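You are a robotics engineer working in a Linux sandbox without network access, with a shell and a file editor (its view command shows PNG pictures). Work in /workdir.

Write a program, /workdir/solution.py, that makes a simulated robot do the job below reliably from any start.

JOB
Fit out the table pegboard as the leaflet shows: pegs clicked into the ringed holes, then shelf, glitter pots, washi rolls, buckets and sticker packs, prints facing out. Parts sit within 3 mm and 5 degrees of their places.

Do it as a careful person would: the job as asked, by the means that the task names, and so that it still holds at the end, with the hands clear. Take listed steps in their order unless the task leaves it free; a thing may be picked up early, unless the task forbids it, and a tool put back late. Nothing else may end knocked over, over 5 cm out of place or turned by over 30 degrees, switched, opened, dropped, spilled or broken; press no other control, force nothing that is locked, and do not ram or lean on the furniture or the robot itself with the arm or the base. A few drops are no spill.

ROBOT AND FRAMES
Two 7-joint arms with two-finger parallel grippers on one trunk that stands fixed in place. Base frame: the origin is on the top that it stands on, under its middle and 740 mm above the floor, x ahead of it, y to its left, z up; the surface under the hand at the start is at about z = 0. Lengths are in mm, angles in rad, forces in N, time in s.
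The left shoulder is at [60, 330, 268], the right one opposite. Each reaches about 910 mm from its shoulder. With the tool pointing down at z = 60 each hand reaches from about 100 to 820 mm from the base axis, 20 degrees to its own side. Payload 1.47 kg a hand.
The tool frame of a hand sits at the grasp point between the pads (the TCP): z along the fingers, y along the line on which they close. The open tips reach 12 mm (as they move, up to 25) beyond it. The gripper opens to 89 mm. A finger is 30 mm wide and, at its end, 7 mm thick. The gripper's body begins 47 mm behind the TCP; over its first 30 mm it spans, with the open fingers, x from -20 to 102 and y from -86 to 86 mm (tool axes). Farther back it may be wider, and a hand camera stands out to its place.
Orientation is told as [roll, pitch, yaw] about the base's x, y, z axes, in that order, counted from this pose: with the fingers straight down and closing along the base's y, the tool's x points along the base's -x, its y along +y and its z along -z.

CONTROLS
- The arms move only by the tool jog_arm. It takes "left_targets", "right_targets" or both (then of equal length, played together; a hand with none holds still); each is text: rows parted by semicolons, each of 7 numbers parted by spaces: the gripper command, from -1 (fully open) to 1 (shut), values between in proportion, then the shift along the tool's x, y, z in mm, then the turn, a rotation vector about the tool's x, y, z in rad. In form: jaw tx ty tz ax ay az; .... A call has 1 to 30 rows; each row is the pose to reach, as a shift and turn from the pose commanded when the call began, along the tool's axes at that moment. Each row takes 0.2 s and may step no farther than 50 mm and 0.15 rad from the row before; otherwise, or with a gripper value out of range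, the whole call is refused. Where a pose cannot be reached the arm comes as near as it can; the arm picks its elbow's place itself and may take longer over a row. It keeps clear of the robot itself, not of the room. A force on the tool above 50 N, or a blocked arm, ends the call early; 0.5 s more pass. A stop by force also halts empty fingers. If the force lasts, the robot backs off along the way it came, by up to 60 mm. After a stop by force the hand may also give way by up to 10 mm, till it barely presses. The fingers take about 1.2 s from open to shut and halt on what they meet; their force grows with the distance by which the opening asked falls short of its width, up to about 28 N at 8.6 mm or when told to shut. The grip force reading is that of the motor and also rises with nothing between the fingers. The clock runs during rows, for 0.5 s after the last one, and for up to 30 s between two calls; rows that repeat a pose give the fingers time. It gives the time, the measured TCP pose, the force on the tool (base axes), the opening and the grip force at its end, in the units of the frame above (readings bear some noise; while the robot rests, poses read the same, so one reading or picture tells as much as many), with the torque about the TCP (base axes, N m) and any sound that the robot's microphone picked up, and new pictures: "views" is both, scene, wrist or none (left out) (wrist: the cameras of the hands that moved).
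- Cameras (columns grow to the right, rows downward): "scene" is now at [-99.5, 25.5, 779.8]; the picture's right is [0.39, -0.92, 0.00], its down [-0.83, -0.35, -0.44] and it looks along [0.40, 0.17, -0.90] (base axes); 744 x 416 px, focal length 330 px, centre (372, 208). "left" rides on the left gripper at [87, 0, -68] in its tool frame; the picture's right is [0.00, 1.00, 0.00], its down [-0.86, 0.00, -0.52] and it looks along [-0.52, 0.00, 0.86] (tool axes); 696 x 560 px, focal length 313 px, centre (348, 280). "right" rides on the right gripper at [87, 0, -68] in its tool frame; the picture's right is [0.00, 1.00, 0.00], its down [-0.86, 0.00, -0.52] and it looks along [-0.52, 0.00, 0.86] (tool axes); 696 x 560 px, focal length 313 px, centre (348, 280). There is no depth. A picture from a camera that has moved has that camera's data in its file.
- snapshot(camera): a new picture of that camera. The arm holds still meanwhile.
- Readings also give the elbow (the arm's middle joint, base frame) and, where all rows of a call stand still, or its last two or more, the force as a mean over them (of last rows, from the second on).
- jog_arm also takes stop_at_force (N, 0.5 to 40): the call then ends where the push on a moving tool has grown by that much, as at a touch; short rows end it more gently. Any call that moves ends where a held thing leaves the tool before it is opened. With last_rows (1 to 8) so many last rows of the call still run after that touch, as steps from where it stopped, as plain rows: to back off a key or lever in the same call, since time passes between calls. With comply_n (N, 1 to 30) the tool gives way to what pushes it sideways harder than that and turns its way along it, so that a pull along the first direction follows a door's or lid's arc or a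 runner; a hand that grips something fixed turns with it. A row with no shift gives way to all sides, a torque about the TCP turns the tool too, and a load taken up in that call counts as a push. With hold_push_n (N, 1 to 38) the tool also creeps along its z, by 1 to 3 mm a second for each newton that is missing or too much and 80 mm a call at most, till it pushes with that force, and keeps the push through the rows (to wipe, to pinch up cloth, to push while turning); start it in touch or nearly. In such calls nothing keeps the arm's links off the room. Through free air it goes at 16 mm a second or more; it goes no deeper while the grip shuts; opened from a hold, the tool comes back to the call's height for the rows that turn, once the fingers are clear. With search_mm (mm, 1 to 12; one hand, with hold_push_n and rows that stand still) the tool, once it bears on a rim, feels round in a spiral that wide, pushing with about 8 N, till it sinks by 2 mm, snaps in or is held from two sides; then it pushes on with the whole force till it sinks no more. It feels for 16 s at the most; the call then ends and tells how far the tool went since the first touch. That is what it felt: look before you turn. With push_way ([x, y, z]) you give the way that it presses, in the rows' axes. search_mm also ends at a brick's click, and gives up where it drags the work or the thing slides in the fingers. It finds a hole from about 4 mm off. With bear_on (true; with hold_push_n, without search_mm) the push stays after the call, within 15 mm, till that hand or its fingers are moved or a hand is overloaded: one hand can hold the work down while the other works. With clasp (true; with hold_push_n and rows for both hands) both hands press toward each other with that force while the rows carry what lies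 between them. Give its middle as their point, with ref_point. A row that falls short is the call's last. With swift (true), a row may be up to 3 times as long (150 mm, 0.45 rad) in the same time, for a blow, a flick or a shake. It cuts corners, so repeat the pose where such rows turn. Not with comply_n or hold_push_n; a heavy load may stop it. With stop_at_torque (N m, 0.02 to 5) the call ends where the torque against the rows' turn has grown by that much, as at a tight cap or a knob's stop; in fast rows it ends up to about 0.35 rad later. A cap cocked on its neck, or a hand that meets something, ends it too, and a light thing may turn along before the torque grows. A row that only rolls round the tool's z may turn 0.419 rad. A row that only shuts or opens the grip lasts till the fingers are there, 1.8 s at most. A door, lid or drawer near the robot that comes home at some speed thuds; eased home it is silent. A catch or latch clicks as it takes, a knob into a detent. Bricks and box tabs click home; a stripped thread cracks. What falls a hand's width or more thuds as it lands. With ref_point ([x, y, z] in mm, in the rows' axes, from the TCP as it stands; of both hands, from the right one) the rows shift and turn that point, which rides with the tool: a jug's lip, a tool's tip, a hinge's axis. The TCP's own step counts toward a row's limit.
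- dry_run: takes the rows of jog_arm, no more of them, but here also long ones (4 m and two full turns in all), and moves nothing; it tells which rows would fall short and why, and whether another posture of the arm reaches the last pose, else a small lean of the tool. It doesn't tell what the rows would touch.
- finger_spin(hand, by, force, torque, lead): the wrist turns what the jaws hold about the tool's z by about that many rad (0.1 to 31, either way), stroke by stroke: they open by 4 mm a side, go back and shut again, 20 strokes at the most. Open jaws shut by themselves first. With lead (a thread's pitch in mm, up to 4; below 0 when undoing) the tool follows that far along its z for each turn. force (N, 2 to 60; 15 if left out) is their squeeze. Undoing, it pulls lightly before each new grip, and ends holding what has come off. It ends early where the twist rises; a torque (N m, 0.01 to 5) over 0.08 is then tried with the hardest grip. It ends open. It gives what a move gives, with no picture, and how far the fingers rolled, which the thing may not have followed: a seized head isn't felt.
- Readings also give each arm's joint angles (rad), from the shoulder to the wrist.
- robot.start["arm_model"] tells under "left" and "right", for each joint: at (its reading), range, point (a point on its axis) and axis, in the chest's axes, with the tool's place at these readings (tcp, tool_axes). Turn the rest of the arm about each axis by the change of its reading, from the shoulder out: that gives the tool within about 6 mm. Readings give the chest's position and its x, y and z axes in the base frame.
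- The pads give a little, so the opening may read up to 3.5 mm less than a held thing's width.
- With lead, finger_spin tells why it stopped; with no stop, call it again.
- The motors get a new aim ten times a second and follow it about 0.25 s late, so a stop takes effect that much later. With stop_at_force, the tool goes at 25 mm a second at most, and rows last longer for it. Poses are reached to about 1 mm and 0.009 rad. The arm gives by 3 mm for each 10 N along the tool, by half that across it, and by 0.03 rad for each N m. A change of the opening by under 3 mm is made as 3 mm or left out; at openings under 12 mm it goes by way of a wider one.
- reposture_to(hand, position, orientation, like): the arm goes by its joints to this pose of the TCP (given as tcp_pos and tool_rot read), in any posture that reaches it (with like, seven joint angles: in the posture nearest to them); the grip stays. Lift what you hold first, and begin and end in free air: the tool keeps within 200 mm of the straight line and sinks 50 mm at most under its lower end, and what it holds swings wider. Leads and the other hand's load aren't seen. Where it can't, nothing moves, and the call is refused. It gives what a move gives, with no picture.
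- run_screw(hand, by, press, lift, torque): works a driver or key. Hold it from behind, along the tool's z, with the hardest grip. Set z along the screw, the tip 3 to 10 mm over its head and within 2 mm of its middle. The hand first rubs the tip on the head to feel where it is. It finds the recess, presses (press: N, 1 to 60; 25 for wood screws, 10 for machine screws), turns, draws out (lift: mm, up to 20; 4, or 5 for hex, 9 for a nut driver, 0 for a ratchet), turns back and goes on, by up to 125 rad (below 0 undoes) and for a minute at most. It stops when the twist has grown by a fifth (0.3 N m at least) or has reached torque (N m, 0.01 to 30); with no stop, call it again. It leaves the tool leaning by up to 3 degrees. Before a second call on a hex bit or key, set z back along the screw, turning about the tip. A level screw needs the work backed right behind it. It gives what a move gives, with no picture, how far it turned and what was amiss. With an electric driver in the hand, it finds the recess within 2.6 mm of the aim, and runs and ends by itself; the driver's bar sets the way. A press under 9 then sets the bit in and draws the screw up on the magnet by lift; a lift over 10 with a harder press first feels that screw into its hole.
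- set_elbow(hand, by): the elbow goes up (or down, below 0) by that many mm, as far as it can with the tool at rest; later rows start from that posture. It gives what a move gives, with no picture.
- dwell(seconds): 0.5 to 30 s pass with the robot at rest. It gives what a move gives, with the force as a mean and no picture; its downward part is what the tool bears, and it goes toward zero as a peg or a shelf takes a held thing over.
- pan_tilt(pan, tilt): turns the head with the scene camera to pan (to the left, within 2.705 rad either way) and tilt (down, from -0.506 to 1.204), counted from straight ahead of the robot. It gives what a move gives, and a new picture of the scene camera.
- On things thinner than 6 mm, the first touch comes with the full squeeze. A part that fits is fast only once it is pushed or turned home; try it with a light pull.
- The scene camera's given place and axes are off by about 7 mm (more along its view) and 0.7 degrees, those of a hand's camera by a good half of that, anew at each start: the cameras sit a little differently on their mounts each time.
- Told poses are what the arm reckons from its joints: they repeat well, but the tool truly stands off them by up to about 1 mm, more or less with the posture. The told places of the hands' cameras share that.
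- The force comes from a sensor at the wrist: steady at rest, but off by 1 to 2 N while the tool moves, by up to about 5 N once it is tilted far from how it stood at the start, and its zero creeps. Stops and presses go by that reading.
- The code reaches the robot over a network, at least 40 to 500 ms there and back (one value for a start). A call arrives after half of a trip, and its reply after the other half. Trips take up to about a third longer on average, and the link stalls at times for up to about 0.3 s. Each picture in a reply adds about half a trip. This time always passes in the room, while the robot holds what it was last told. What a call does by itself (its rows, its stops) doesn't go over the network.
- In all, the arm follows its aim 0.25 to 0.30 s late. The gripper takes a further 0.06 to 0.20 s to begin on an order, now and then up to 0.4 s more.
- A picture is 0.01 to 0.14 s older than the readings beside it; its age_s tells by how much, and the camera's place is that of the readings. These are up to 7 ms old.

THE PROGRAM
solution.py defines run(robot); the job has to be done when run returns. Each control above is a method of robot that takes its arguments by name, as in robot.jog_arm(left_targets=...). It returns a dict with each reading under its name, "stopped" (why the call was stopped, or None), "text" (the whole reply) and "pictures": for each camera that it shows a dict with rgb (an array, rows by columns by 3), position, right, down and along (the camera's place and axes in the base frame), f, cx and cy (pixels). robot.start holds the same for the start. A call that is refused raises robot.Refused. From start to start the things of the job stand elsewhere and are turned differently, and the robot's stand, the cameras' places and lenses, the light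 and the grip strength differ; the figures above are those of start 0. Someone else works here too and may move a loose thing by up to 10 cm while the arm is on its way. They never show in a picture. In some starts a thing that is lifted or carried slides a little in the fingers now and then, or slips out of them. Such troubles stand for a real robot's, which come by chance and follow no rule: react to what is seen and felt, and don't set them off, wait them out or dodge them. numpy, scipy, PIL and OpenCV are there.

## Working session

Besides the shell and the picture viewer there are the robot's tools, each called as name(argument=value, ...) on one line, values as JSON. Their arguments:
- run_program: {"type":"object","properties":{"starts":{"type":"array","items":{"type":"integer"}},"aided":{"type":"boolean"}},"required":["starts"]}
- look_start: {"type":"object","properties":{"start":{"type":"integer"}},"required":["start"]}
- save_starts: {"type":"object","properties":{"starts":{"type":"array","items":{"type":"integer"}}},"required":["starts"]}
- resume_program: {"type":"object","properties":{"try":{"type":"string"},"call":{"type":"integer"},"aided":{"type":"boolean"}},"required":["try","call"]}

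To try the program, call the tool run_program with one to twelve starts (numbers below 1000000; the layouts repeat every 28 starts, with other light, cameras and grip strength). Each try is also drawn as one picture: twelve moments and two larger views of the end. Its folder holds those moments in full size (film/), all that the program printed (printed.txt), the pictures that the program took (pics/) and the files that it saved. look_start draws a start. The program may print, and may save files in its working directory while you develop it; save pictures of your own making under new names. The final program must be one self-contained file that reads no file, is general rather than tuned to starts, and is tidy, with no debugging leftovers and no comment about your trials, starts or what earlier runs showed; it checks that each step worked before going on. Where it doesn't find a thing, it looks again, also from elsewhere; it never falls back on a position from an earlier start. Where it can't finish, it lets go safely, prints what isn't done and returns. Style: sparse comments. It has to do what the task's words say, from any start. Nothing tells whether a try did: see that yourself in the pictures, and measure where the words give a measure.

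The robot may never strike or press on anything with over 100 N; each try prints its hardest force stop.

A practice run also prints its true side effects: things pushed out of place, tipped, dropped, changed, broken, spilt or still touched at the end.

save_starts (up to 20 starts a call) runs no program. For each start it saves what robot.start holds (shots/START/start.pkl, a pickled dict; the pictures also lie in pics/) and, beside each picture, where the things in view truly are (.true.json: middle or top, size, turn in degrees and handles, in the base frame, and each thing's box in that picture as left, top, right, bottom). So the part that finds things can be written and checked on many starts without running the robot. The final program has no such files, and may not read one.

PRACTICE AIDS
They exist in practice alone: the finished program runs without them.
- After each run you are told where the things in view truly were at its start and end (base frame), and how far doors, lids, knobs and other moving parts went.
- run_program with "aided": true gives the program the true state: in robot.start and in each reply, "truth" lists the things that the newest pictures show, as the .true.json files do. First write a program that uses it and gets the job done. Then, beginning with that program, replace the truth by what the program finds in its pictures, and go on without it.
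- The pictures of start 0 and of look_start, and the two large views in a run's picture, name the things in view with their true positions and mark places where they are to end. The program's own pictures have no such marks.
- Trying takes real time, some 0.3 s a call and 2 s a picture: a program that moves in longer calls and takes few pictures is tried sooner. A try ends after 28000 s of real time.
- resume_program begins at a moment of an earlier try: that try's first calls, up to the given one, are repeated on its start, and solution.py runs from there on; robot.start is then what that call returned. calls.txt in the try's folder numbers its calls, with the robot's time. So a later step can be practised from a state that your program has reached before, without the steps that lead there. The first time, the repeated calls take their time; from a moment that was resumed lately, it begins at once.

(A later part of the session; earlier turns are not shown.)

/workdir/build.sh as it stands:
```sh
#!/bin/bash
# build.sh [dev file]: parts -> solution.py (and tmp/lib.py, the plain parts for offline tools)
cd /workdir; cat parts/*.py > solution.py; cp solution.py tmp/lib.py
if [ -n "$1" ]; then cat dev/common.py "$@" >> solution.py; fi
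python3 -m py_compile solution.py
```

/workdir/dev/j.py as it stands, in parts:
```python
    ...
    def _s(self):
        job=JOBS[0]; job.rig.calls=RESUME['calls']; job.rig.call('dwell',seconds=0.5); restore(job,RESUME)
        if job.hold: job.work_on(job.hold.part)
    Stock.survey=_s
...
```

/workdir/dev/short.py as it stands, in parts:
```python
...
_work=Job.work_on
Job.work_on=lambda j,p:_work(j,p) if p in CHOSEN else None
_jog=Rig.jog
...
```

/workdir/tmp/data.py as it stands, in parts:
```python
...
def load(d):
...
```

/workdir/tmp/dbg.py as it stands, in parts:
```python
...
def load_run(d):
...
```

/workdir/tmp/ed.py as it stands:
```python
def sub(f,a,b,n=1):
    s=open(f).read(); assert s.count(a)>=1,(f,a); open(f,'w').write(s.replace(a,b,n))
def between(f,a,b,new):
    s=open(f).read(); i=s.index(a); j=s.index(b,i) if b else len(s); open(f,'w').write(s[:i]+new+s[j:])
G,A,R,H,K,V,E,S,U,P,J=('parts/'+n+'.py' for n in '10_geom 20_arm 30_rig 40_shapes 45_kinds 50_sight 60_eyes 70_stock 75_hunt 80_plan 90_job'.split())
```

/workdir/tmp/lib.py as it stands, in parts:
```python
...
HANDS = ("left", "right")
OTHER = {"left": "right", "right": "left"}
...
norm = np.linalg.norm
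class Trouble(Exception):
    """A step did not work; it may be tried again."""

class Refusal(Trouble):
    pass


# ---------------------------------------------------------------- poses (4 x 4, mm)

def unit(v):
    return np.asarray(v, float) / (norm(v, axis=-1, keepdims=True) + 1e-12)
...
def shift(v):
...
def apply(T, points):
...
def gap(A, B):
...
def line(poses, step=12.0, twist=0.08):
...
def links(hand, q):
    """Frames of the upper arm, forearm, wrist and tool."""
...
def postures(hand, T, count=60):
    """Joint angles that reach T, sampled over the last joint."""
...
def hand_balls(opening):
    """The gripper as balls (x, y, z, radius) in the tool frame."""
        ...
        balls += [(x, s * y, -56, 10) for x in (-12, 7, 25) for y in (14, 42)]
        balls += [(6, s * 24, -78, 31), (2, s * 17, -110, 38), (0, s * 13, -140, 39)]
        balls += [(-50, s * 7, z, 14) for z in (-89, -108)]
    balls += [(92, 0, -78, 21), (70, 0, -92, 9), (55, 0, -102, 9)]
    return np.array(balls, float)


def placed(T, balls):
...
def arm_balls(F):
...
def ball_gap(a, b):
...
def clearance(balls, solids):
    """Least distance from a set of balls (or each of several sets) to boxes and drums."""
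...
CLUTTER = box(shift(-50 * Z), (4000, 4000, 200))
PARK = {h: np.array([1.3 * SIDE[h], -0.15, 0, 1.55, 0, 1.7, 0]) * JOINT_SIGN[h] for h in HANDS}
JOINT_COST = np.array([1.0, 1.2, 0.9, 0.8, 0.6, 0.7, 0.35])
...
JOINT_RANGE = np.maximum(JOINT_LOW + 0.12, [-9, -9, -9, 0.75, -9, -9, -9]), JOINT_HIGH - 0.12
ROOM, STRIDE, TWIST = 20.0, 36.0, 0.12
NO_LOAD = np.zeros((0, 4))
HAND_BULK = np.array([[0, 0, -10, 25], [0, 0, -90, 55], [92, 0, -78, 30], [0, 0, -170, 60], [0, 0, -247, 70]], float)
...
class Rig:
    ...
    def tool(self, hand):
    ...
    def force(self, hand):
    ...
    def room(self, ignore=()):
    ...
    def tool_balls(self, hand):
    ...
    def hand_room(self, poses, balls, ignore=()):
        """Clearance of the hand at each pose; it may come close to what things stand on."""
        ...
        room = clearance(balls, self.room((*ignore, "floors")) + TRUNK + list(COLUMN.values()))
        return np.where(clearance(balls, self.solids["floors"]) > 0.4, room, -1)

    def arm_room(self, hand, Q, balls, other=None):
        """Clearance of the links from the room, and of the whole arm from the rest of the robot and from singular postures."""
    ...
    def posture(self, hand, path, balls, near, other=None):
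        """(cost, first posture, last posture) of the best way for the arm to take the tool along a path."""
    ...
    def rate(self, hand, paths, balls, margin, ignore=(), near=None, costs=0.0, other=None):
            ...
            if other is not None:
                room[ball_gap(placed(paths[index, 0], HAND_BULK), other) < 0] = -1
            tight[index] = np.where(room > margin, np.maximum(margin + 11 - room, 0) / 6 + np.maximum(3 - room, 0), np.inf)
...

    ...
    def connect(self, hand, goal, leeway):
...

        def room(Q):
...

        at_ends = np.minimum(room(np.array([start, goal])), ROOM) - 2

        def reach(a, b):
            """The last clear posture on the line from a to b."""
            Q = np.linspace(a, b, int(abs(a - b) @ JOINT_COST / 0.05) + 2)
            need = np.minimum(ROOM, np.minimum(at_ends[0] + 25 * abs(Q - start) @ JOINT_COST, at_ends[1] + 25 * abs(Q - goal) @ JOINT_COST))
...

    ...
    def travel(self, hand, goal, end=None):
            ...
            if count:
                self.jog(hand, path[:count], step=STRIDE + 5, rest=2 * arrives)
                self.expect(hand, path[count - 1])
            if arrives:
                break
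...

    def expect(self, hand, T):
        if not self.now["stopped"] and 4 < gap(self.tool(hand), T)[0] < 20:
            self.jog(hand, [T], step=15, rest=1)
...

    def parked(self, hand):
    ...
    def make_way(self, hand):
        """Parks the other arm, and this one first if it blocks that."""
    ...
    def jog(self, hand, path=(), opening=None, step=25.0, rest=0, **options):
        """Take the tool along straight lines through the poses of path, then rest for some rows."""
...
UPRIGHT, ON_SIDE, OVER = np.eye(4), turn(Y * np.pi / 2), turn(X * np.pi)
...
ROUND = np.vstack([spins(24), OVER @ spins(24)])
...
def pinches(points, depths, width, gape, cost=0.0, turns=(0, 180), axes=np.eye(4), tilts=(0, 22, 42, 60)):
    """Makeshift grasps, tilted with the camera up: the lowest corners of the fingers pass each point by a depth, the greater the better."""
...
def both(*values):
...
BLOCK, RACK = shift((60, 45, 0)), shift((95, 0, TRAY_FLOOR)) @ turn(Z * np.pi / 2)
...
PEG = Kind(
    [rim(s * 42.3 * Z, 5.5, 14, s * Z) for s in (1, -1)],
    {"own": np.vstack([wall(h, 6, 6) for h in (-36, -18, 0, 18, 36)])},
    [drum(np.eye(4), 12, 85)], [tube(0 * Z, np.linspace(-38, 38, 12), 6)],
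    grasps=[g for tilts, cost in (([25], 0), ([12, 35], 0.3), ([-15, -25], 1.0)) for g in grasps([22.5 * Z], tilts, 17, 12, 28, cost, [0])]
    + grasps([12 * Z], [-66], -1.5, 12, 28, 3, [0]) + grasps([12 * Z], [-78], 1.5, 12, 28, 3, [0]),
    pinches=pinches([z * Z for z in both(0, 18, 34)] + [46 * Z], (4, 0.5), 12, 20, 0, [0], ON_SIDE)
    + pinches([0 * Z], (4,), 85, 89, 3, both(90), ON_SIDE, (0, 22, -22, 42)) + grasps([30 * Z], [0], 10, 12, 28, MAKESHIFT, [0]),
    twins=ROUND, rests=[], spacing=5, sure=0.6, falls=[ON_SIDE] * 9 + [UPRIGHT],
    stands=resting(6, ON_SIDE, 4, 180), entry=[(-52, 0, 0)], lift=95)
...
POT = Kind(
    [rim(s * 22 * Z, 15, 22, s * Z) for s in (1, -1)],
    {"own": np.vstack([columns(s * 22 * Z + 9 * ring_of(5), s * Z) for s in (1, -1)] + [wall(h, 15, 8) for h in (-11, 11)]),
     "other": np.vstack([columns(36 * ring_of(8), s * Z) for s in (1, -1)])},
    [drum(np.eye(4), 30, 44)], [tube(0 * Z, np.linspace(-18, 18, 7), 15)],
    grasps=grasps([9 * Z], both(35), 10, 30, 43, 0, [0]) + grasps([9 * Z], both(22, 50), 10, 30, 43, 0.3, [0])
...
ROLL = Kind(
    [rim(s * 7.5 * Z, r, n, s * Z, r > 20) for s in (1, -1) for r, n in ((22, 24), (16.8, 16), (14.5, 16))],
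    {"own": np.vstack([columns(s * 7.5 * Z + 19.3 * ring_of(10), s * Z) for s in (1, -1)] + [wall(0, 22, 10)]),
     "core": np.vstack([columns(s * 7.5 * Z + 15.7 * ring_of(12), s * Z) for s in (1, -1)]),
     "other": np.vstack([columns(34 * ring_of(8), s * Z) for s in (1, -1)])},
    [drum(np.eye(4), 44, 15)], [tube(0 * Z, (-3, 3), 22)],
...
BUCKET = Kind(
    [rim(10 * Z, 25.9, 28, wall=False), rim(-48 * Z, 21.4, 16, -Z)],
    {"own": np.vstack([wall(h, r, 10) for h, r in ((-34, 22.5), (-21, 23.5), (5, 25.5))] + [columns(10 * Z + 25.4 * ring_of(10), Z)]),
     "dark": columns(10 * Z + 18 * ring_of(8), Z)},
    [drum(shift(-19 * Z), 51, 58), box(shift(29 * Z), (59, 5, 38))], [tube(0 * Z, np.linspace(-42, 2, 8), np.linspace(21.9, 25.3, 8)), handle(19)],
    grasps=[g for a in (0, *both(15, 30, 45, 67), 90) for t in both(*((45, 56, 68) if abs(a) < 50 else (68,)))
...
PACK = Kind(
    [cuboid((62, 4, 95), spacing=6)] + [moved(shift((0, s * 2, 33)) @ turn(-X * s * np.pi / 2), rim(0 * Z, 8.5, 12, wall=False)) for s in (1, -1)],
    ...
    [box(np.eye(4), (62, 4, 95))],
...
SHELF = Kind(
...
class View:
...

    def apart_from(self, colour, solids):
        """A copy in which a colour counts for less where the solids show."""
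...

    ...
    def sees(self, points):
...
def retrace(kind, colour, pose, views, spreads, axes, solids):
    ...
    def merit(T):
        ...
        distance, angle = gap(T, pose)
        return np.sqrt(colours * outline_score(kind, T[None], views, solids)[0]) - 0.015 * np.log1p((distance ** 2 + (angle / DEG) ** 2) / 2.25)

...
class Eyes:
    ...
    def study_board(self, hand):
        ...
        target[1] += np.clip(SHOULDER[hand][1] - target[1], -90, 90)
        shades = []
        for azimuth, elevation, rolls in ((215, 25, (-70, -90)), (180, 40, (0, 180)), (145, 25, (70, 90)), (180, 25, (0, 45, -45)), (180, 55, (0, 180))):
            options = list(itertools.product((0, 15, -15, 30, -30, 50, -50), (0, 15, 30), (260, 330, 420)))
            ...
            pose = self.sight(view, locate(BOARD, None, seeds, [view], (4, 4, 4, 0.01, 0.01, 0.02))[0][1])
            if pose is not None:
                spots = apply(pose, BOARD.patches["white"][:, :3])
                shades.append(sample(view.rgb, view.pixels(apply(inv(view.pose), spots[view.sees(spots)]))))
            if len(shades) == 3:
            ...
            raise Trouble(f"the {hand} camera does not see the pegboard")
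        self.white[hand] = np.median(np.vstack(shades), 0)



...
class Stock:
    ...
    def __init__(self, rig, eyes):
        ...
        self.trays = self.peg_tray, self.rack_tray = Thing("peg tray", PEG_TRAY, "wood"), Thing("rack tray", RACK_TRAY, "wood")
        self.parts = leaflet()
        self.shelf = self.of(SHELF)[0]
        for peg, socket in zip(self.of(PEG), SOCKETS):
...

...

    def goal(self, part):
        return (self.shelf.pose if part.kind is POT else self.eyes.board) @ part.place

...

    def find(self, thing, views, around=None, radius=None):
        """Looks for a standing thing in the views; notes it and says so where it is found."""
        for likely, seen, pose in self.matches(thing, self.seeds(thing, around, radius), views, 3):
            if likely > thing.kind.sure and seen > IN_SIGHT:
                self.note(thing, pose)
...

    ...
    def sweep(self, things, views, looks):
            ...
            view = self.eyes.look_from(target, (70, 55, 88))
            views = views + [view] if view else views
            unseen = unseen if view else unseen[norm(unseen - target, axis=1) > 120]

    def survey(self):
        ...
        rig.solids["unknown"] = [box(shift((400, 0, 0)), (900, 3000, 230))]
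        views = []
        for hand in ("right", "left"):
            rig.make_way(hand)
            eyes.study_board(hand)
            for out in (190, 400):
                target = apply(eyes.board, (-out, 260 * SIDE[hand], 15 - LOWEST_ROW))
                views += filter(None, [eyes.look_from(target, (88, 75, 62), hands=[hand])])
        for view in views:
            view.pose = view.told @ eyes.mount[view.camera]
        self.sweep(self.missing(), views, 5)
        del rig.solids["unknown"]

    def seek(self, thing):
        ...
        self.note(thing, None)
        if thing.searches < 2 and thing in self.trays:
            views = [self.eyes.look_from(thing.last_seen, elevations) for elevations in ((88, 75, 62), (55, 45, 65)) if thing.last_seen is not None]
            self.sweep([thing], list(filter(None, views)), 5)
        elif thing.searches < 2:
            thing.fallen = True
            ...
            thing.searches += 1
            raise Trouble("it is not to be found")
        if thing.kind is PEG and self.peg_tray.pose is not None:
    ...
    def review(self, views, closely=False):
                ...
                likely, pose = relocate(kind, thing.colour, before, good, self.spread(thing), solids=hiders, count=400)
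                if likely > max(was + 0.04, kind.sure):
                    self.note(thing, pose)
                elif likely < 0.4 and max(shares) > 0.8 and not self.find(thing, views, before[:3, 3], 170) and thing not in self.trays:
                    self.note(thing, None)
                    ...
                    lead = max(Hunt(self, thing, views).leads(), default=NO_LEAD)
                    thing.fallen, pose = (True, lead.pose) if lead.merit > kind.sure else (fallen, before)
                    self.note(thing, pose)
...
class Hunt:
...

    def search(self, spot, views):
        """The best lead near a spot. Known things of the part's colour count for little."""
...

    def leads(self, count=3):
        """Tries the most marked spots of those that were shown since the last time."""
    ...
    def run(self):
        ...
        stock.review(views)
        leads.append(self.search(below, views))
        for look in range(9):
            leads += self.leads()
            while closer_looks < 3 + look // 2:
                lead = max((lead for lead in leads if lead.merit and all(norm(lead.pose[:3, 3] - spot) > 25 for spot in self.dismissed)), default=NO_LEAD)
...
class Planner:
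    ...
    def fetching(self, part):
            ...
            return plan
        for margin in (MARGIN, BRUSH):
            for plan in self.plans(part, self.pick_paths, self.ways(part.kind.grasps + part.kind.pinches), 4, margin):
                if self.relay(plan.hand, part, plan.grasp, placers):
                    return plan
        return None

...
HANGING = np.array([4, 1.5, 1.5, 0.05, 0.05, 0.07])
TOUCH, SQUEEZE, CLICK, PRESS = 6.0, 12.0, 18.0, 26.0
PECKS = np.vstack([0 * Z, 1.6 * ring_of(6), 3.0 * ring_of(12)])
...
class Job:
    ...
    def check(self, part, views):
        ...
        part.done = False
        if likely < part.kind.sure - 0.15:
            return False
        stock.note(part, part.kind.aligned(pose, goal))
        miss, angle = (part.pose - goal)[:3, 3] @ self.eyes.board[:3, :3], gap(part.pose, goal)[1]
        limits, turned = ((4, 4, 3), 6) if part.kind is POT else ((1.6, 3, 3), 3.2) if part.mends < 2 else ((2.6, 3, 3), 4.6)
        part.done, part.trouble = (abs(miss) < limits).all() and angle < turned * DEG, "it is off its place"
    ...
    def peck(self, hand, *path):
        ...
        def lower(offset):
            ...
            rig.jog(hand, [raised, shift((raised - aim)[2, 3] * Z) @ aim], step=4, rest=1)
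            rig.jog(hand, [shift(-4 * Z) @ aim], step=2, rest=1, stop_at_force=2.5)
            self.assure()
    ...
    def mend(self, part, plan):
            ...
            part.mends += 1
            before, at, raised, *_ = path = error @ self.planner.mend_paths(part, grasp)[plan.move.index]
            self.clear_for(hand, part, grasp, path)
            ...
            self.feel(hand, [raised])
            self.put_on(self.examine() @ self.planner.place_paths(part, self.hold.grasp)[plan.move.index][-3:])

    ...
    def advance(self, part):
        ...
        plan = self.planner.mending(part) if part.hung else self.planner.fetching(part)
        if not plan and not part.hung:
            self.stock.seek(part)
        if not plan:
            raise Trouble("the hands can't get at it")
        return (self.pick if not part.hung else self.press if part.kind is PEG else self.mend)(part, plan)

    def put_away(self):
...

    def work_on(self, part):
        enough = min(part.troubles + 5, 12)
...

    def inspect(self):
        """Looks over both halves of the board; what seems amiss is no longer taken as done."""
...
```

```bash
cd /workdir && grep -E '>>> +check .*(pot|bucket|roll) .* L0\.[2-5]' runs/02[456]_start*/log.txt | sed -E 's/runs.//; s/_start/ /; s/.log.txt:>>> +check//; s/\[ +/[/g; s/ +/ /g' | cut -c1-150
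```

```text
024 56 red bucket v105l,106r True L0.51 done False off [11.9 -2.7 0.8 -1.3 0. 3.2] est-true [-2.7 -2.8 1.9] yaw 76 tilt 1
024 56 red bucket v107l,108r True L0.57 done False off [13.9 -0.8 -0.4 0. -1.6 -0.1] est-true [-0.7 -1. 0.6] yaw 76 tilt 1
024 60 gold pot v142r,143r False L0.35 done False off [0.4 -1.7 -0. -0.9 1.1 -0.5] est-true [-0.6 -0.3 -0.3] yaw 81 tilt 2
024 60 pink pot v142r,143r True L0.56 done True off [-0.8 -1.2 -0. -0.1 -1.1 -0. ] est-true [0.1 0.2 -0.4] yaw -121 tilt 2
024 60 blue pot v142r,143r True L0.58 done True off [-1. -0.3 -0.1 0.2 -0.3 0. ] est-true [0.6 1.1 -0.6] yaw -13 tilt 2
024 60 red bucket v148r,149l True L0.54 done True off [0.5 -0. -0.2 3.1 -0.2 -3.3] est-true [-0.3 0.8 -0.3] yaw 88 tilt 1
024 68 blue pot v61l,62r False L0.28 done False off [0. 0. 0. 0. 0. 0.] est-true [5.9 -3.6 1.7] yaw 64 tilt 72
024 68 blue pot v63l,64r False L0.35 done False off [0. 0. 0. 0. 0. 0.] est-true [5.9 -3.6 1.7] yaw 64 tilt 72
024 68 gold pot v187l,188l True L0.55 done True off [1. -0.7 -0. 0.6 0.2 0. ] est-true [1.1 -1.3 -0.4] yaw 8 tilt 2
024 75 pink roll v82l,83r True L0.55 done False off [2.4 -0.3 -0.8 -0. -0.6 -2.4] est-true [1. -1. 0.7] yaw 88 tilt 91
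024 75 pink roll v94l,95r True L0.58 done True off [1.6 -1.4 -0.8 0. -0.7 0.7] est-true [1.4 -1.1 0.7] yaw 91 tilt 91
024 75 gold pot v139l,140l True L0.56 done True off [1.1 0.1 -0.4 0.1 -1.8 0. ] est-true [1.4 -0.7 -0.3] yaw 91 tilt 1
025 100 gold pot v159l,160l True L0.58 done True off [0.9 0.9 -0.1 0.1 -1.4 0. ] est-true [0.8 0.3 -0.5] yaw 12 tilt 2
025 100 blue pot v159l,160l True L0.54 done True off [-0.2 -0.8 -0. -1. 0.3 -0. ] est-true [-0.7 -0.4 -0.3] yaw -51 tilt 2
025 86 gold pot v165r,166r True L0.55 done True off [0. -1.2 -0.1 0. -0.7 -0. ] est-true [2.2 -1. -0. ] yaw 87 tilt 1
025 86 pink pot v165r,166r True L0.55 done True off [-0.1 0.6 0.1 -0. -0.7 -0. ] est-true [0.6 -0.2 -0. ] yaw -165 tilt 1
025 89 gold pot v158l,159l True L0.58 done True off [-0.1 1.3 -0.2 -0.1 -1.5 -0. ] est-true [-1.1 1.3 -0.2] yaw -65 tilt 2
025 92 gold pot v100l,101r True L0.57 done True off [-1. 0.5 -1. -0. -0.7 0. ] est-true [0.7 0.6 -0.5] yaw -136 tilt 179
025 95 pink pot v143l,144l True L0.59 done True off [-0.3 0.2 -0.3 0.3 -2.1 0. ] est-true [0.6 -0.2 0. ] yaw 87 tilt 2
025 98 gold pot v175l,176l True L0.59 done True off [0.9 -0.1 -0.1 0.1 -1. 0. ] est-true [0.4 0.7 0.6] yaw -107 tilt 2
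026 115 pink pot v141l,142r False L0.39 done False off [0. 0. 0. 0. 0. 0.] est-true [-6.9 -6.1 1. ] yaw 39 tilt 110
026 115 pink pot v143l,144r True L0.50 done True off [-1.4 -0.8 0.4 1.1 -0.6 0. ] est-true [-8.3 -7. 1.4] yaw 39 tilt 110
026 115 pink pot v163l,164l False L0.26 done False off [-1. -0.6 1. 0.9 0.5 -0. ] est-true [-8.3 -7. 1.4] yaw 39 tilt 110
026 115 pink pot v209r,210l True L0.51 done True off [-1.1 -2.6 0.9 3.8 -0.2 0.1] est-true [-8.4 -9. 1.3] yaw 39 tilt 110
```

```bash
cd /workdir && rm -rf tmp/parts_026 && cp -r parts tmp/parts_026 && cat > tmp/e27.py <<'E'
import sys; sys.path.insert(0,'tmp')
from ed import *
# A
sub(A,"[(6, s * 24, -78, 31), (2, s * 17, -110, 38), (0, s * 13, -140, 39)]","[(6, s * 24, -78, 32), (2, s * 17, -110, 39), (0, s * 13, -140, 40)]")
sub(A,"(-50, s * 7, z, 14)","(-49, s * 7, z, 16.5)")
sub(A,"(92, 0, -78, 21)","(92, 0, -78, 22.5)")
sub(R,"> 0.4, room, -1)","> 0.4, room, -50)")
sub(R,"room[ball_gap(placed(paths[index, 0], HAND_BULK), other) < 0] = -1","room[ball_gap(placed(paths[index, 0], HAND_BULK), other) < 0] = -50")
sub(R,"ROOM, STRIDE, TWIST = 20.0, 36.0, 0.12","ROOM, TIGHT, STRIDE, TWIST = 20.0, 14.0, 36.0, 0.12")
sub(R,"""        at_ends = np.minimum(room(np.array([start, goal])), ROOM) - 2
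""","""        at_ends = np.minimum(room(np.array([start, goal])), ROOM) - 2
        grain = 0.05 if at_ends.min() > 10 else 0.025
""")
sub(R,"@ JOINT_COST / 0.05) + 2)","@ JOINT_COST / grain) + 2)")
sub(R,"""                self.jog(hand, path[:count], step=STRIDE + 5, rest=2 * arrives)
                self.expect(hand, path[count - 1])
""","""                self.glide(hand, path[:count], 2 * arrives)
""")
sub(R,"""    def expect(self, hand, T):
""","""    def glide(self, hand, path, rest):
        \"\"\"Takes the tool along a path, briskly in the open and by feel where it is tight; it backs off from what it meets.\"\"\"
        poses = np.array([self.tool(hand), *path])
        space = clearance(placed(poses, self.tool_balls(hand)), self.room())
        tight = np.minimum(space[:-1], space[1:]) < TIGHT
        for leg in np.split(np.arange(len(path)), np.flatnonzero(np.diff(tight)) + 1):
            pace = dict(step=15, stop_at_force=BUMP) if tight[leg[0]] else dict(step=STRIDE + 5)
            stopped = self.jog(hand, path[leg], rest=rest * (leg[-1] == len(path) - 1), **pace)
            if stopped and "force" in stopped or norm(self.force(hand)) > BUMP + 3:
                passed = np.argmin([distance + 100 * angle for distance, angle in map(partial(gap, self.tool(hand)), poses)])
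                self.jog(hand, [poses[max(passed - 1, 0)]], step=8)
                raise Trouble(f"the {hand} hand touched something")
            if stopped or gap(self.tool(hand), path[leg[-1]])[0] > 20:
                break
        self.expect(hand, path[-1])

    def expect(self, hand, T):
""")
sub(R,"NO_LOAD = np","BUMP = 10.0\nNO_LOAD = np")
# peg end pinch
sub(K,"pinches([z * Z for z in both(0, 18, 34)] + [46 * Z], (4, 0.5)","pinches([z * Z for z in both(0, 18, 35)], (4, 0.5)")
# G
sub(V,"- 0.015 * np.log1p(","- (0.015 if len(views) > 1 else 0.045) * np.log1p(")
sub(J,"rig.jog(hand, [shift(-4 * Z) @ aim], step=2","rig.jog(hand, [shift(-10 * Z) @ aim], step=2")
sub(J,"""        if likely < part.kind.sure - 0.15:
            return False
""","""        if likely < part.kind.sure - 0.15:
            return False
        if part.kind is POT and relocate(POT, part.colour, goal @ ON_SIDE, views, TIPPED, solids=stock.hiders(part), count=2500)[0] > likely:
            return False
""")
sub(J,"TOUCH, SQUEEZE","TIPPED = np.array([7, 7, 3, 0.3, 0.3, 1.5])\nTOUCH, SQUEEZE")
# H
sub(J,"((1.6, 3, 3), 3.2) if part.mends < 2 else ((2.6, 3, 3), 4.6)","((2.1, 3, 3), 3.4) if part.mends < 2 else ((2.8, 3, 3), 4.6)")
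sub(J,"""            before, at, raised, *_ = path""","""            doubt = shift(np.clip((part.pose - self.stock.goal(part))[0, 3] / 3, -0.9, 0.9) * X * (part.kind is not POT))
            before, at, raised, *_ = path""")
sub(J,"self.put_on(self.examine() @ self.planner.place_paths(part, self.hold.grasp)[plan.move.index][-3:])","self.put_on(doubt @ self.examine() @ self.planner.place_paths(part, self.hold.grasp)[plan.move.index][-3:])")
# D
sub(S,"""    def find(self, thing, views, around=None, radius=None):""","""    def find(self, thing, views, around=None, radius=None, surer=0.0):""")
sub(S,"if likely > thing.kind.sure and seen > IN_SIGHT:","if likely > thing.kind.sure + surer and seen > IN_SIGHT:")
sub(S,"if likely > max(was + 0.04, kind.sure):","if likely > max(was + 0.04, kind.sure + 0.05):")
sub(S,"not self.find(thing, views, before[:3, 3], 170) and","not self.find(thing, views, before[:3, 3], 170, 0.1) and")
sub(S,"if lead.merit > kind.sure else (fallen, before)","if lead.merit > kind.sure + 0.12 else (fallen, before)")
# B
sub(V,"""    def apart_from(""","""    def sketch(self):
        \"\"\"A light copy that serves to match outlines only.\"\"\"
        view = copy.copy(self)
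        del view.rgb, view.slopes, view.level, view.hsv, view.tints
        return view

    def apart_from(""")
sub(E,"""        shades = []
""","""        shades, views = [], []
""")
sub(E,"""            if pose is not None:
                spots""","""            if pose is not None:
                views.append(view.sketch())
                spots""")
sub(E,"""        self.white[hand] = np.median(np.vstack(shades), 0)""","""        self.white[hand] = np.median(np.vstack(shades), 0)
        return views""")
sub(S,"""        views = []
        for hand in ("right", "left"):
            rig.make_way(hand)
            eyes.study_board(hand)
""","""        views = []
        for hand in ("right", "left"):
            rig.make_way(hand)
            self.first_views += eyes.study_board(hand)
""")
sub(S,"""        for view in views:
            view.pose = view.told @ eyes.mount[view.camera]
        self.sweep(self.missing(), views, 5)
""","""        for view in views + self.first_views:
            view.pose = view.told @ eyes.mount[view.camera]
        self.sweep(self.missing(), views, 5)
        self.first_views += [view.sketch() for view in views]
""")
sub(S,"""            views = views + [view] if view else views
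""","""            views += filter(None, [view])
""")
sub(S,"""        self.parts = leaflet()
""","""        self.parts, self.first_views = leaflet(), []
""")
between(U,"    def search(self, spot, views):","    def leads(self",'''    def staleness(self, pose):
        """Rims and ledges look much like a peg, but they were there from the start."""
        views = [view for view in self.stock.first_views if view.sees(pose[None, :3, 3])[0] and norm((view.pose - pose)[:3, 3]) < 560]
        return max(np.sqrt(outline_score(PEG, pose[None], views, self.stock.hiders(self.part))[0]) - 0.27, 0) if views else 0.05

    def search(self, spot, views):
        """The best lead near a spot. Known things of the part's colour count for little, save the block, on which a peg may lie."""
        stock, part, hiders = self.stock, self.part, self.stock.hiders(self.part)
        alike = [solid for thing in (*stock.trays, *stock.parts) if thing.colour == part.colour
                 for solid in stock.rig.solids.get(thing.name, ())[:4 if part.kind is PEG and thing is stock.peg_tray else None]]
        views = sorted((view for view in views if view.sees(spot[None])[0]), key=lambda v: norm(v.pose[:3, 3] - spot) + 300 * v.covered(spot, hiders))
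        if not views:
            return NO_LEAD
        views, standing = views[:3], stock.seeds(part, spot, 50)
        standing = standing[norm(standing[:, :2, 3] - spot[:2], axis=1) < 110]
        discounted = [view.apart_from(part.colour, alike) for view in views]
        matches = list(stock.matches(part, self.seeds(spot, discounted), discounted, 3 if part.kind is PEG else 2))
        if part.kind is PEG:
            matches = [(likely - self.staleness(pose), seen, pose) for likely, seen, pose in matches]
        return max((Lead(likely * min(seen / 0.8, 1) ** 0.3 - 0.03 * sum(norm(pose[:3, 3] - p) < 15 for p in part.doubted), pose)
                    for likely, seen, pose in (*matches, *stock.matches(part, standing, views, 1))), default=NO_LEAD)

''')
sub(U,"""        leads.append(self.search(below, views))
""","""        leads.append(self.search(below, views))
        if part.kind is PEG and stock.peg_tray.pose is not None:
            leads.append(self.search(apply(stock.peg_tray.pose @ BLOCK, 30 * Z), views))
""")
E
python3 tmp/e27.py && ./build.sh && cat > tmp/pg3.py <<'E'
from st import *
E=pickle.load(open('tmp/pegv.pkl','rb')); C={**pickle.load(open('tmp/pegc_a.pkl','rb')),**pickle.load(open('tmp/pegc_b.pkl','rb'))}; last=None
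for n in map(int,sys.argv[1:]):
    e=E[n]
    if e['run']!=last: D=load_run(e['run']); old=[D['view'](i).sketch() for i in range(1,13) if D['shots'][i]['call']<min(D['states'])+1]; last=e['run']
    job=job_at(D,e['call']); s=job.stock; part=job.P[e['name']]; part.fallen=True; part.socket=None; s.first_views=old; part.doubted=[]
    for t in (*s.trays,*s.parts): s.note(t,C[n]['poses'][t.name])
    views=[D['view'](i) for i in e['views']]; H=Hunt(s,part); t=time.process_time()
    f=lambda l:f'{l.merit:.2f} {l.pose[:3,3].round() if l.merit else ""}'
    print(n,e['run'][-3:],'spot',f(H.search(np.r_[e['spot'],10],views)),'| block',f(H.search(apply(s.peg_tray.pose@BLOCK,30*Z),views)),f'{time.process_time()-t:.0f}s',flush=True)
E
export OMP_NUM_THREADS=1; (timeout 500 python3 tmp/pg3.py 0 3 4 10 14 17 23 26 31 35 39 43 52 71 76 > tmp/o_a.txt 2>&1 &); timeout 500 python3 tmp/pg3.py 85 86 89 90 93 95 100 105 107 111 115 122 132 133 > tmp/o_b.txt 2>&1; sleep 15; cat tmp/o_a.txt tmp/o_b.txt
```

```text
0 113 spot 0.77 [380. 374.  27.] | block 0.70 [378. 381.  29.] 3s
3 115 spot 0.34 [477. 462.  33.] | block 0.58 [434. 438.  31.] 3s
4 115 spot 0.52 [526. 403.   8.] | block 0.62 [435. 439.  30.] 3s
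10 115 spot 0.72 [435. 438.  30.] | block 0.69 [435. 438.  31.] 3s
14 115 spot 0.47 [530. 405.  13.] | block 0.59 [428. 384.  35.] 3s
17 115 spot 0.79 [439. 447.  30.] | block 0.79 [439. 447.  30.] 3s
23 115 spot 0.70 [439. 446.  30.] | block 0.71 [439. 446.  30.] 3s
26 115 spot 0.39 [396. 476.  48.] | block 0.65 [447. 430.  99.] 3s
31 118 spot 0.75 [496. 142.  13.] | block 0.46 [391. 280.  32.] 3s
35 119 spot 0.69 [312. 351.   5.] | block 0.49 [325. 206.  56.] 2s
39 123 spot 0.67 [572. 370.   7.] | block 0.00  2s
43 123 spot 0.55 [420. 560.  42.] | block 0.56 [421. 556.  50.] 3s
52 123 spot 0.60 [416. 561.  38.] | block 0.62 [415. 561.  39.] 3s
71 123 spot 0.59 [320. 592.  63.] | block 0.67 [412. 530.  33.] 3s
76 123 spot 0.33 [526. -45.  11.] | block 0.00  2s
85 124 spot 0.39 [444. 451.  32.] | block 0.45 [445. 450.  33.] 3s
86 124 spot 0.39 [442. 451.  27.] | block 0.51 [372. 397.  30.] 3s
89 124 spot 0.30 [318. 546.  13.] | block 0.75 [376. 495.  32.] 3s
90 124 spot 0.65 [377. 493.  34.] | block 0.61 [378. 494.  38.] 3s
93 124 spot 0.64 [375. 493.  32.] | block 0.65 [379. 493.  37.] 3s
95 124 spot 0.51 [436. 526.  18.] | block 0.64 [377. 494.  31.] 3s
100 124 spot 0.67 [378. 493.  35.] | block 0.66 [378. 499.  33.] 3s
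105 124 spot 0.17 [468. 451.  19.] | block 0.53 [356. 464.  65.] 3s
107 124 spot 0.61 [376. 492.  33.] | block 0.63 [376. 493.  34.] 3s
111 126 spot 0.68 [380. 409.  66.] | block 0.67 [379. 409.  68.] 3s
115 128 spot 0.73 [406. 453.  30.] | block 0.73 [406. 453.  30.] 3s
122 128 spot 0.68 [407. 455.  32.] | block 0.70 [407. 455.  32.] 3s
132 133 spot 0.65 [344. 339.  41.] | block 0.66 [343. 342.  44.] 3s
133 133 spot 0.74 [414. -92.   6.] | block 0.41 [440. 319.  33.] 3s
```

```bash
cd /workdir && cat > tmp/e28.py <<'E'
import sys; sys.path.insert(0,'tmp')
from ed import *
sub(K,"twins=ROUND, rests=[], spacing=5, sure=0.6,","twins=ROUND, rests=[], spacing=5, sure=0.63,")
sub(G,'''class Refusal(Trouble):
    pass
''','''class Refusal(Trouble):
    pass


class Impasse(Trouble):
    """It is no use to try again before other parts are out of the way."""
''')
sub(S,"if thing.searches < 2 and thing in self.trays:","if thing.searches < 3 and thing in self.trays:")
sub(S,"elif thing.searches < 2:","elif thing.searches < 3:")
sub(S,'raise Trouble("it is not to be found")','raise Impasse("it is not to be found")')
sub(S,'''    def goal(self, part):''','''    def hemmed_in(self, part):
        """Whether a part has fallen among the pegs that stand in the block."""
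        return part.fallen and part.pose is not None and any(peg.pose is not None and gap(peg.pose, part.pose)[0] < 70 for peg in self.in_block())

    def goal(self, part):''')
sub(J,'''        if not plan and not part.hung:
            self.stock.seek(part)
        if not plan:
            raise Trouble("the hands can't get at it")
''','''        if not plan and not part.hung:
            self.stock.seek(part)
            plan = self.planner.fetching(part)
        if not plan:
            raise Impasse("the hands can't get at it")
''')
between(J,"    def work_on(self, part):","    def inspect(self):",'''    def work_on(self, part, patient):
        enough = min(part.troubles + 5, 15)
        for _ in range(16):
            if part.done or part.troubles >= enough or patient and self.stock.hemmed_in(part):
                break
            try:
                self.advance(part)
            except Trouble as trouble:
                part.troubles, part.trouble = part.troubles + 1, str(trouble)
                self.recover()
                if isinstance(trouble, Impasse):
                    break
        self.put_away()

    def fit_out(self):
        for kind, patient in itertools.product((PEG, SHELF, POT, ROLL, BUCKET, PACK), (True, False, False)):
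            for part in self.stock.of(kind):
                if all(need.hung for need in part.needs):
                    self.work_on(part, patient)

''')
sub(P,'''        for margin in (MARGIN, BRUSH):
            for plan in self.plans(part, self.pick_paths, self.ways(part.kind.grasps + part.kind.pinches), 4, margin):
                if self.relay(plan.hand, part, plan.grasp, placers):
                    return plan
        return None''','''        makeshifts = []
        for margin in (MARGIN, BRUSH):
            for plan in self.plans(part, self.pick_paths, self.ways(part.kind.grasps + part.kind.pinches), 4, margin):
                if self.relay(plan.hand, part, plan.grasp, placers):
                    return plan
                makeshifts.append(plan)
        return next((plan for plan in makeshifts if self.staging(plan.hand, part, plan.grasp)), None)''')
sub('dev/j.py',"job.work_on(job.hold.part)","job.work_on(job.hold.part,False)")
sub('dev/j.py',"ATTRS=(","ATTRS=(")
sub('dev/short.py',"Job.work_on=lambda j,p:_work(j,p) if p in CHOSEN else None","Job.work_on=lambda j,p,a:_work(j,p,a) if p in CHOSEN else None")
E
python3 tmp/e28.py && ./build.sh && cat > tmp/f3.py <<'E'
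from st import *
def gname(part,g):
    k=part.kind
    for nm,l in (('g',k.grasps),('p',k.pinches)):
        for i,x in enumerate(l):
            if x is g: return f'{nm}{i}'
def tell(job,part):
    t=time.process_time(); P=job.planner
    for h in HANDS: set_arms(job,**{h:PARK[h]})
    pl=P.fetching(part); t1=time.process_time()-t; how=''
    if pl:
        how='direct' if P.placing(pl.hand,part,pl.grasp) else type(r:=P.relay(pl.hand,part,pl.grasp,P.placers(part))).__name__
        T=pl.move.path[1]; how+=f' z{T[:3,2].round(1)} x{T[:3,0].round(1)} room {job.rig.hand_room(line(pl.move.path),hand_balls(pl.grasp.gape),[part.name]).min():.1f}'
    return f'{t1:.0f}s '+str(pl and f'{pl.hand} {gname(part,pl.grasp)} {pl.cost:.1f} {how}')
if __name__=='__main__':
    for start,call,name in ((123,103,'peg 5'),(123,1139,'black roll'),(128,575,'red bucket'),(118,945,'dot pack')):
        D,job=at('026',start,call); part=job.P[name]; job.planner.failed=[]
        print(start,name,part.pose[:3,3],tell(job,part),flush=True)
E
OMP_NUM_THREADS=1 timeout 550 python3 tmp/f3.py
```

```text
123 peg 5 [571.93 370.19   6.  ] 2s left p31 17.2 Meeting z[ 0.5  0.7 -0.5] x[0.  0.5 0.8] room -0.7
123 black roll [583.69 109.24   7.49] 0s None
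128 red bucket [530.33 -50.74  26.96] 1s None
118 dot pack [ 482.23 -331.31   22.06] 1s None
```

```bash
cd /workdir && cat > tmp/f4.py <<'E'
from f3 import *
def best(job,part,n=4):
    R=[]
    for g in part.kind.grasps+part.kind.pinches:
        paths=job.planner.pick_paths(part,g); B=hand_balls(g.gape); r=job.rig.hand_room(paths,B,[part.name]).min(1); k=r.argmax(); R.append((r[k],gname(part,g),paths[k],B))
    for r,nm,p,B in sorted(R,key=lambda r:-r[0])[:n]:
        P=placed(p,B); c=sorted((round(float(clearance(P,s).min()),1),k) for k,s in job.rig.solids.items() if s and k!=part.name)[:3]
        print('    ',nm,round(r,1),'z',p[1][:3,2].round(1),c)
if __name__=='__main__':
  for start,call,name,gone in ((123,1139,'black roll',[]),(128,575,'red bucket',[]),(128,575,'red bucket',['star pack','dot pack','teal bucket']),(118,945,'dot pack',[]),(118,945,'dot pack',['star pack'])):
    D,job=at('026',start,call); part=job.P[name]; job.planner.failed=[]
    for g in gone: job.stock.note(job.P[g],None)
    print(start,name,gone,tell(job,part),flush=True); best(job,part)
E
OMP_NUM_THREADS=1 timeout 550 python3 tmp/f4.py
```

```text
123 black roll [] 0s None
     p6 -0.0 z [ 0.9 -0.1 -0.5] [(-0.0, 'board'), (2.7, 'dot pack'), (3.8, 'floors')]
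     p7 -5.7 z [ 0.9 -0.1 -0.5] [(-5.7, 'board'), (3.4, 'dot pack'), (10.8, 'floors')]
     g3 -26.2 z [ 0.4 -0.  -0.9] [(-26.2, 'board'), (-8.6, 'dot pack'), (3.2, 'floors')]
     p4 -40.5 z [ 0.4 -0.5 -0.7] [(-40.5, 'board'), (4.3, 'floors'), (6.3, 'rack tray')]
128 red bucket [] 1s None
     p89 2.4 z [ 0.4 -0.6 -0.7] [(2.4, 'rack tray'), (3.3, 'board'), (8.5, 'floors')]
     p87 0.6 z [ 0.4 -0.4 -0.9] [(0.6, 'board'), (3.2, 'rack tray'), (4.5, 'peg 5')]
     p93 -2.0 z [ 0.4 -0.4 -0.9] [(-2.0, 'peg 5'), (-1.7, 'rack tray'), (6.1, 'board')]
     p95 -2.3 z [ 0.4 -0.6 -0.7] [(-2.3, 'rack tray'), (5.7, 'floors'), (8.8, 'board')]
128 red bucket ['star pack', 'dot pack', 'teal bucket'] 2s None
     p89 2.4 z [ 0.4 -0.6 -0.7] [(2.4, 'rack tray'), (3.3, 'board'), (8.5, 'floors')]
     p87 0.6 z [ 0.4 -0.4 -0.9] [(0.6, 'board'), (3.2, 'rack tray'), (4.5, 'peg 5')]
     p93 -2.0 z [ 0.4 -0.4 -0.9] [(-2.0, 'peg 5'), (-1.7, 'rack tray'), (6.1, 'board')]
     p95 -2.3 z [ 0.4 -0.6 -0.7] [(-2.3, 'rack tray'), (5.7, 'floors'), (8.8, 'board')]
118 dot pack [] 1s None
     p49 -8.7 z [-0.1 -0.  -1. ] [(-8.7, 'star pack'), (4.3, 'red bucket'), (5.7, 'rack tray')]
     p59 -10.0 z [ 0.5  0.3 -0.8] [(-10.0, 'star pack'), (5.5, 'teal bucket'), (7.6, 'rack tray')]
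     p58 -10.1 z [ 0.5  0.3 -0.8] [(-10.1, 'star pack'), (1.9, 'rack tray'), (4.3, 'teal bucket')]
     p31 -10.2 z [ 0.7  0.4 -0.6] [(-10.2, 'star pack'), (-8.5, 'teal bucket'), (5.2, 'rack tray')]
118 dot pack ['star pack'] 2s right p49 10.1 Move z[-0.1 -0.  -1. ] x[-0.8 -0.5  0.1] room 4.0
     p27 5.8 z [ 0.5  0.3 -0.8] [(5.8, 'rack tray'), (14.9, 'surroundings'), (18.5, 'floors')]
     p59 5.5 z [ 0.5  0.3 -0.8] [(5.5, 'teal bucket'), (7.6, 'rack tray'), (19.9, 'floors')]
     p49 4.3 z [-0.1 -0.  -1. ] [(4.3, 'red bucket'), (5.7, 'rack tray'), (15.8, 'peg 5')]
     p58 1.9 z [ 0.5  0.3 -0.8] [(1.9, 'rack tray'), (4.3, 'teal bucket'), (14.2, 'floors')]
```

```bash
cd /workdir && cat > tmp/f5.py <<'E'
from f4 import *
def why(job,part,g):
    rig=job.rig; P=job.planner; B=hand_balls(g.gape); paths=P.pick_paths(part,g); r=rig.hand_room(paths,B,[part.name]).min(1)
    for k in np.flatnonzero(r>BRUSH):
        p=paths[k]; print('   path',k,r[k].round(1),'line',rig.hand_room(line(p),B,[part.name]).min().round(1),p[1][:3,2].round(1))
        for h in HANDS:
            Q=postures(h,p[1]); print('      ',h,len(Q),end=' ')
            if len(Q):
                a=rig.arm_room(h,Q,B,P.parked(OTHER[h])); q=Q[a.argmax()]; print('arm',a.max().round(1),nearest(job,h,q,g.gape)[:2],'fore',clearance(arm_balls(links(h,q))[1],[CLUTTER]).round(),'wrist',sorted((round(float(clearance(arm_balls(links(h,q))[2],s))),n) for n,s in rig.solids.items() if s)[:2],'posture',bool(rig.posture(h,p,B,PARK[h],P.parked(OTHER[h]))),'staging',bool(P.staging(h,part,g)),end='')
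            print()
for start,call,name,gs in ((123,1139,'black roll',[6]),(128,575,'red bucket',[89,87])):
    D,job=at('026',start,call); part=job.P[name]; job.planner.failed=[]
    for h in HANDS: set_arms(job,**{h:PARK[h]})
    for g in gs: why(job,part,part.kind.pinches[g])
E
OMP_NUM_THREADS=1 timeout 550 python3 tmp/f5.py
```

```text
   path 11 -0.0 line -5.0 [ 0.9 -0.1 -0.5]
       left 81 arm 35.9 [(-0.0, 'board'), (3.8, 'floors')] fore 200.0 wrist [(36, 'dot pack'), (56, 'rack tray')] posture True staging True
       right 59 arm 35.9 [(-0.0, 'board'), (3.8, 'floors')] fore 200.0 wrist [(36, 'dot pack'), (56, 'rack tray')] posture True staging True
   path 0 2.4 line 2.4 [ 0.4 -0.6 -0.7]
       left 108 arm 70.3 [(2.4, 'rack tray'), (3.3, 'board')] fore 200.0 wrist [(90, 'red bucket'), (91, 'peg 3')] posture True staging False
       right 28 arm 76.8 [(2.4, 'rack tray'), (3.3, 'board')] fore 200.0 wrist [(90, 'red bucket'), (91, 'peg 3')] posture True staging False
   path 0 0.6 line -3.6 [ 0.4 -0.4 -0.9]
       left 73 arm 52.1 [(0.6, 'board'), (3.2, 'rack tray')] fore 200.0 wrist [(52, 'peg 5'), (91, 'teal bucket')] posture True staging False
       right 34 arm 52.1 [(0.6, 'board'), (3.2, 'rack tray')] fore 200.0 wrist [(52, 'peg 5'), (91, 'teal bucket')] posture True staging False
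```

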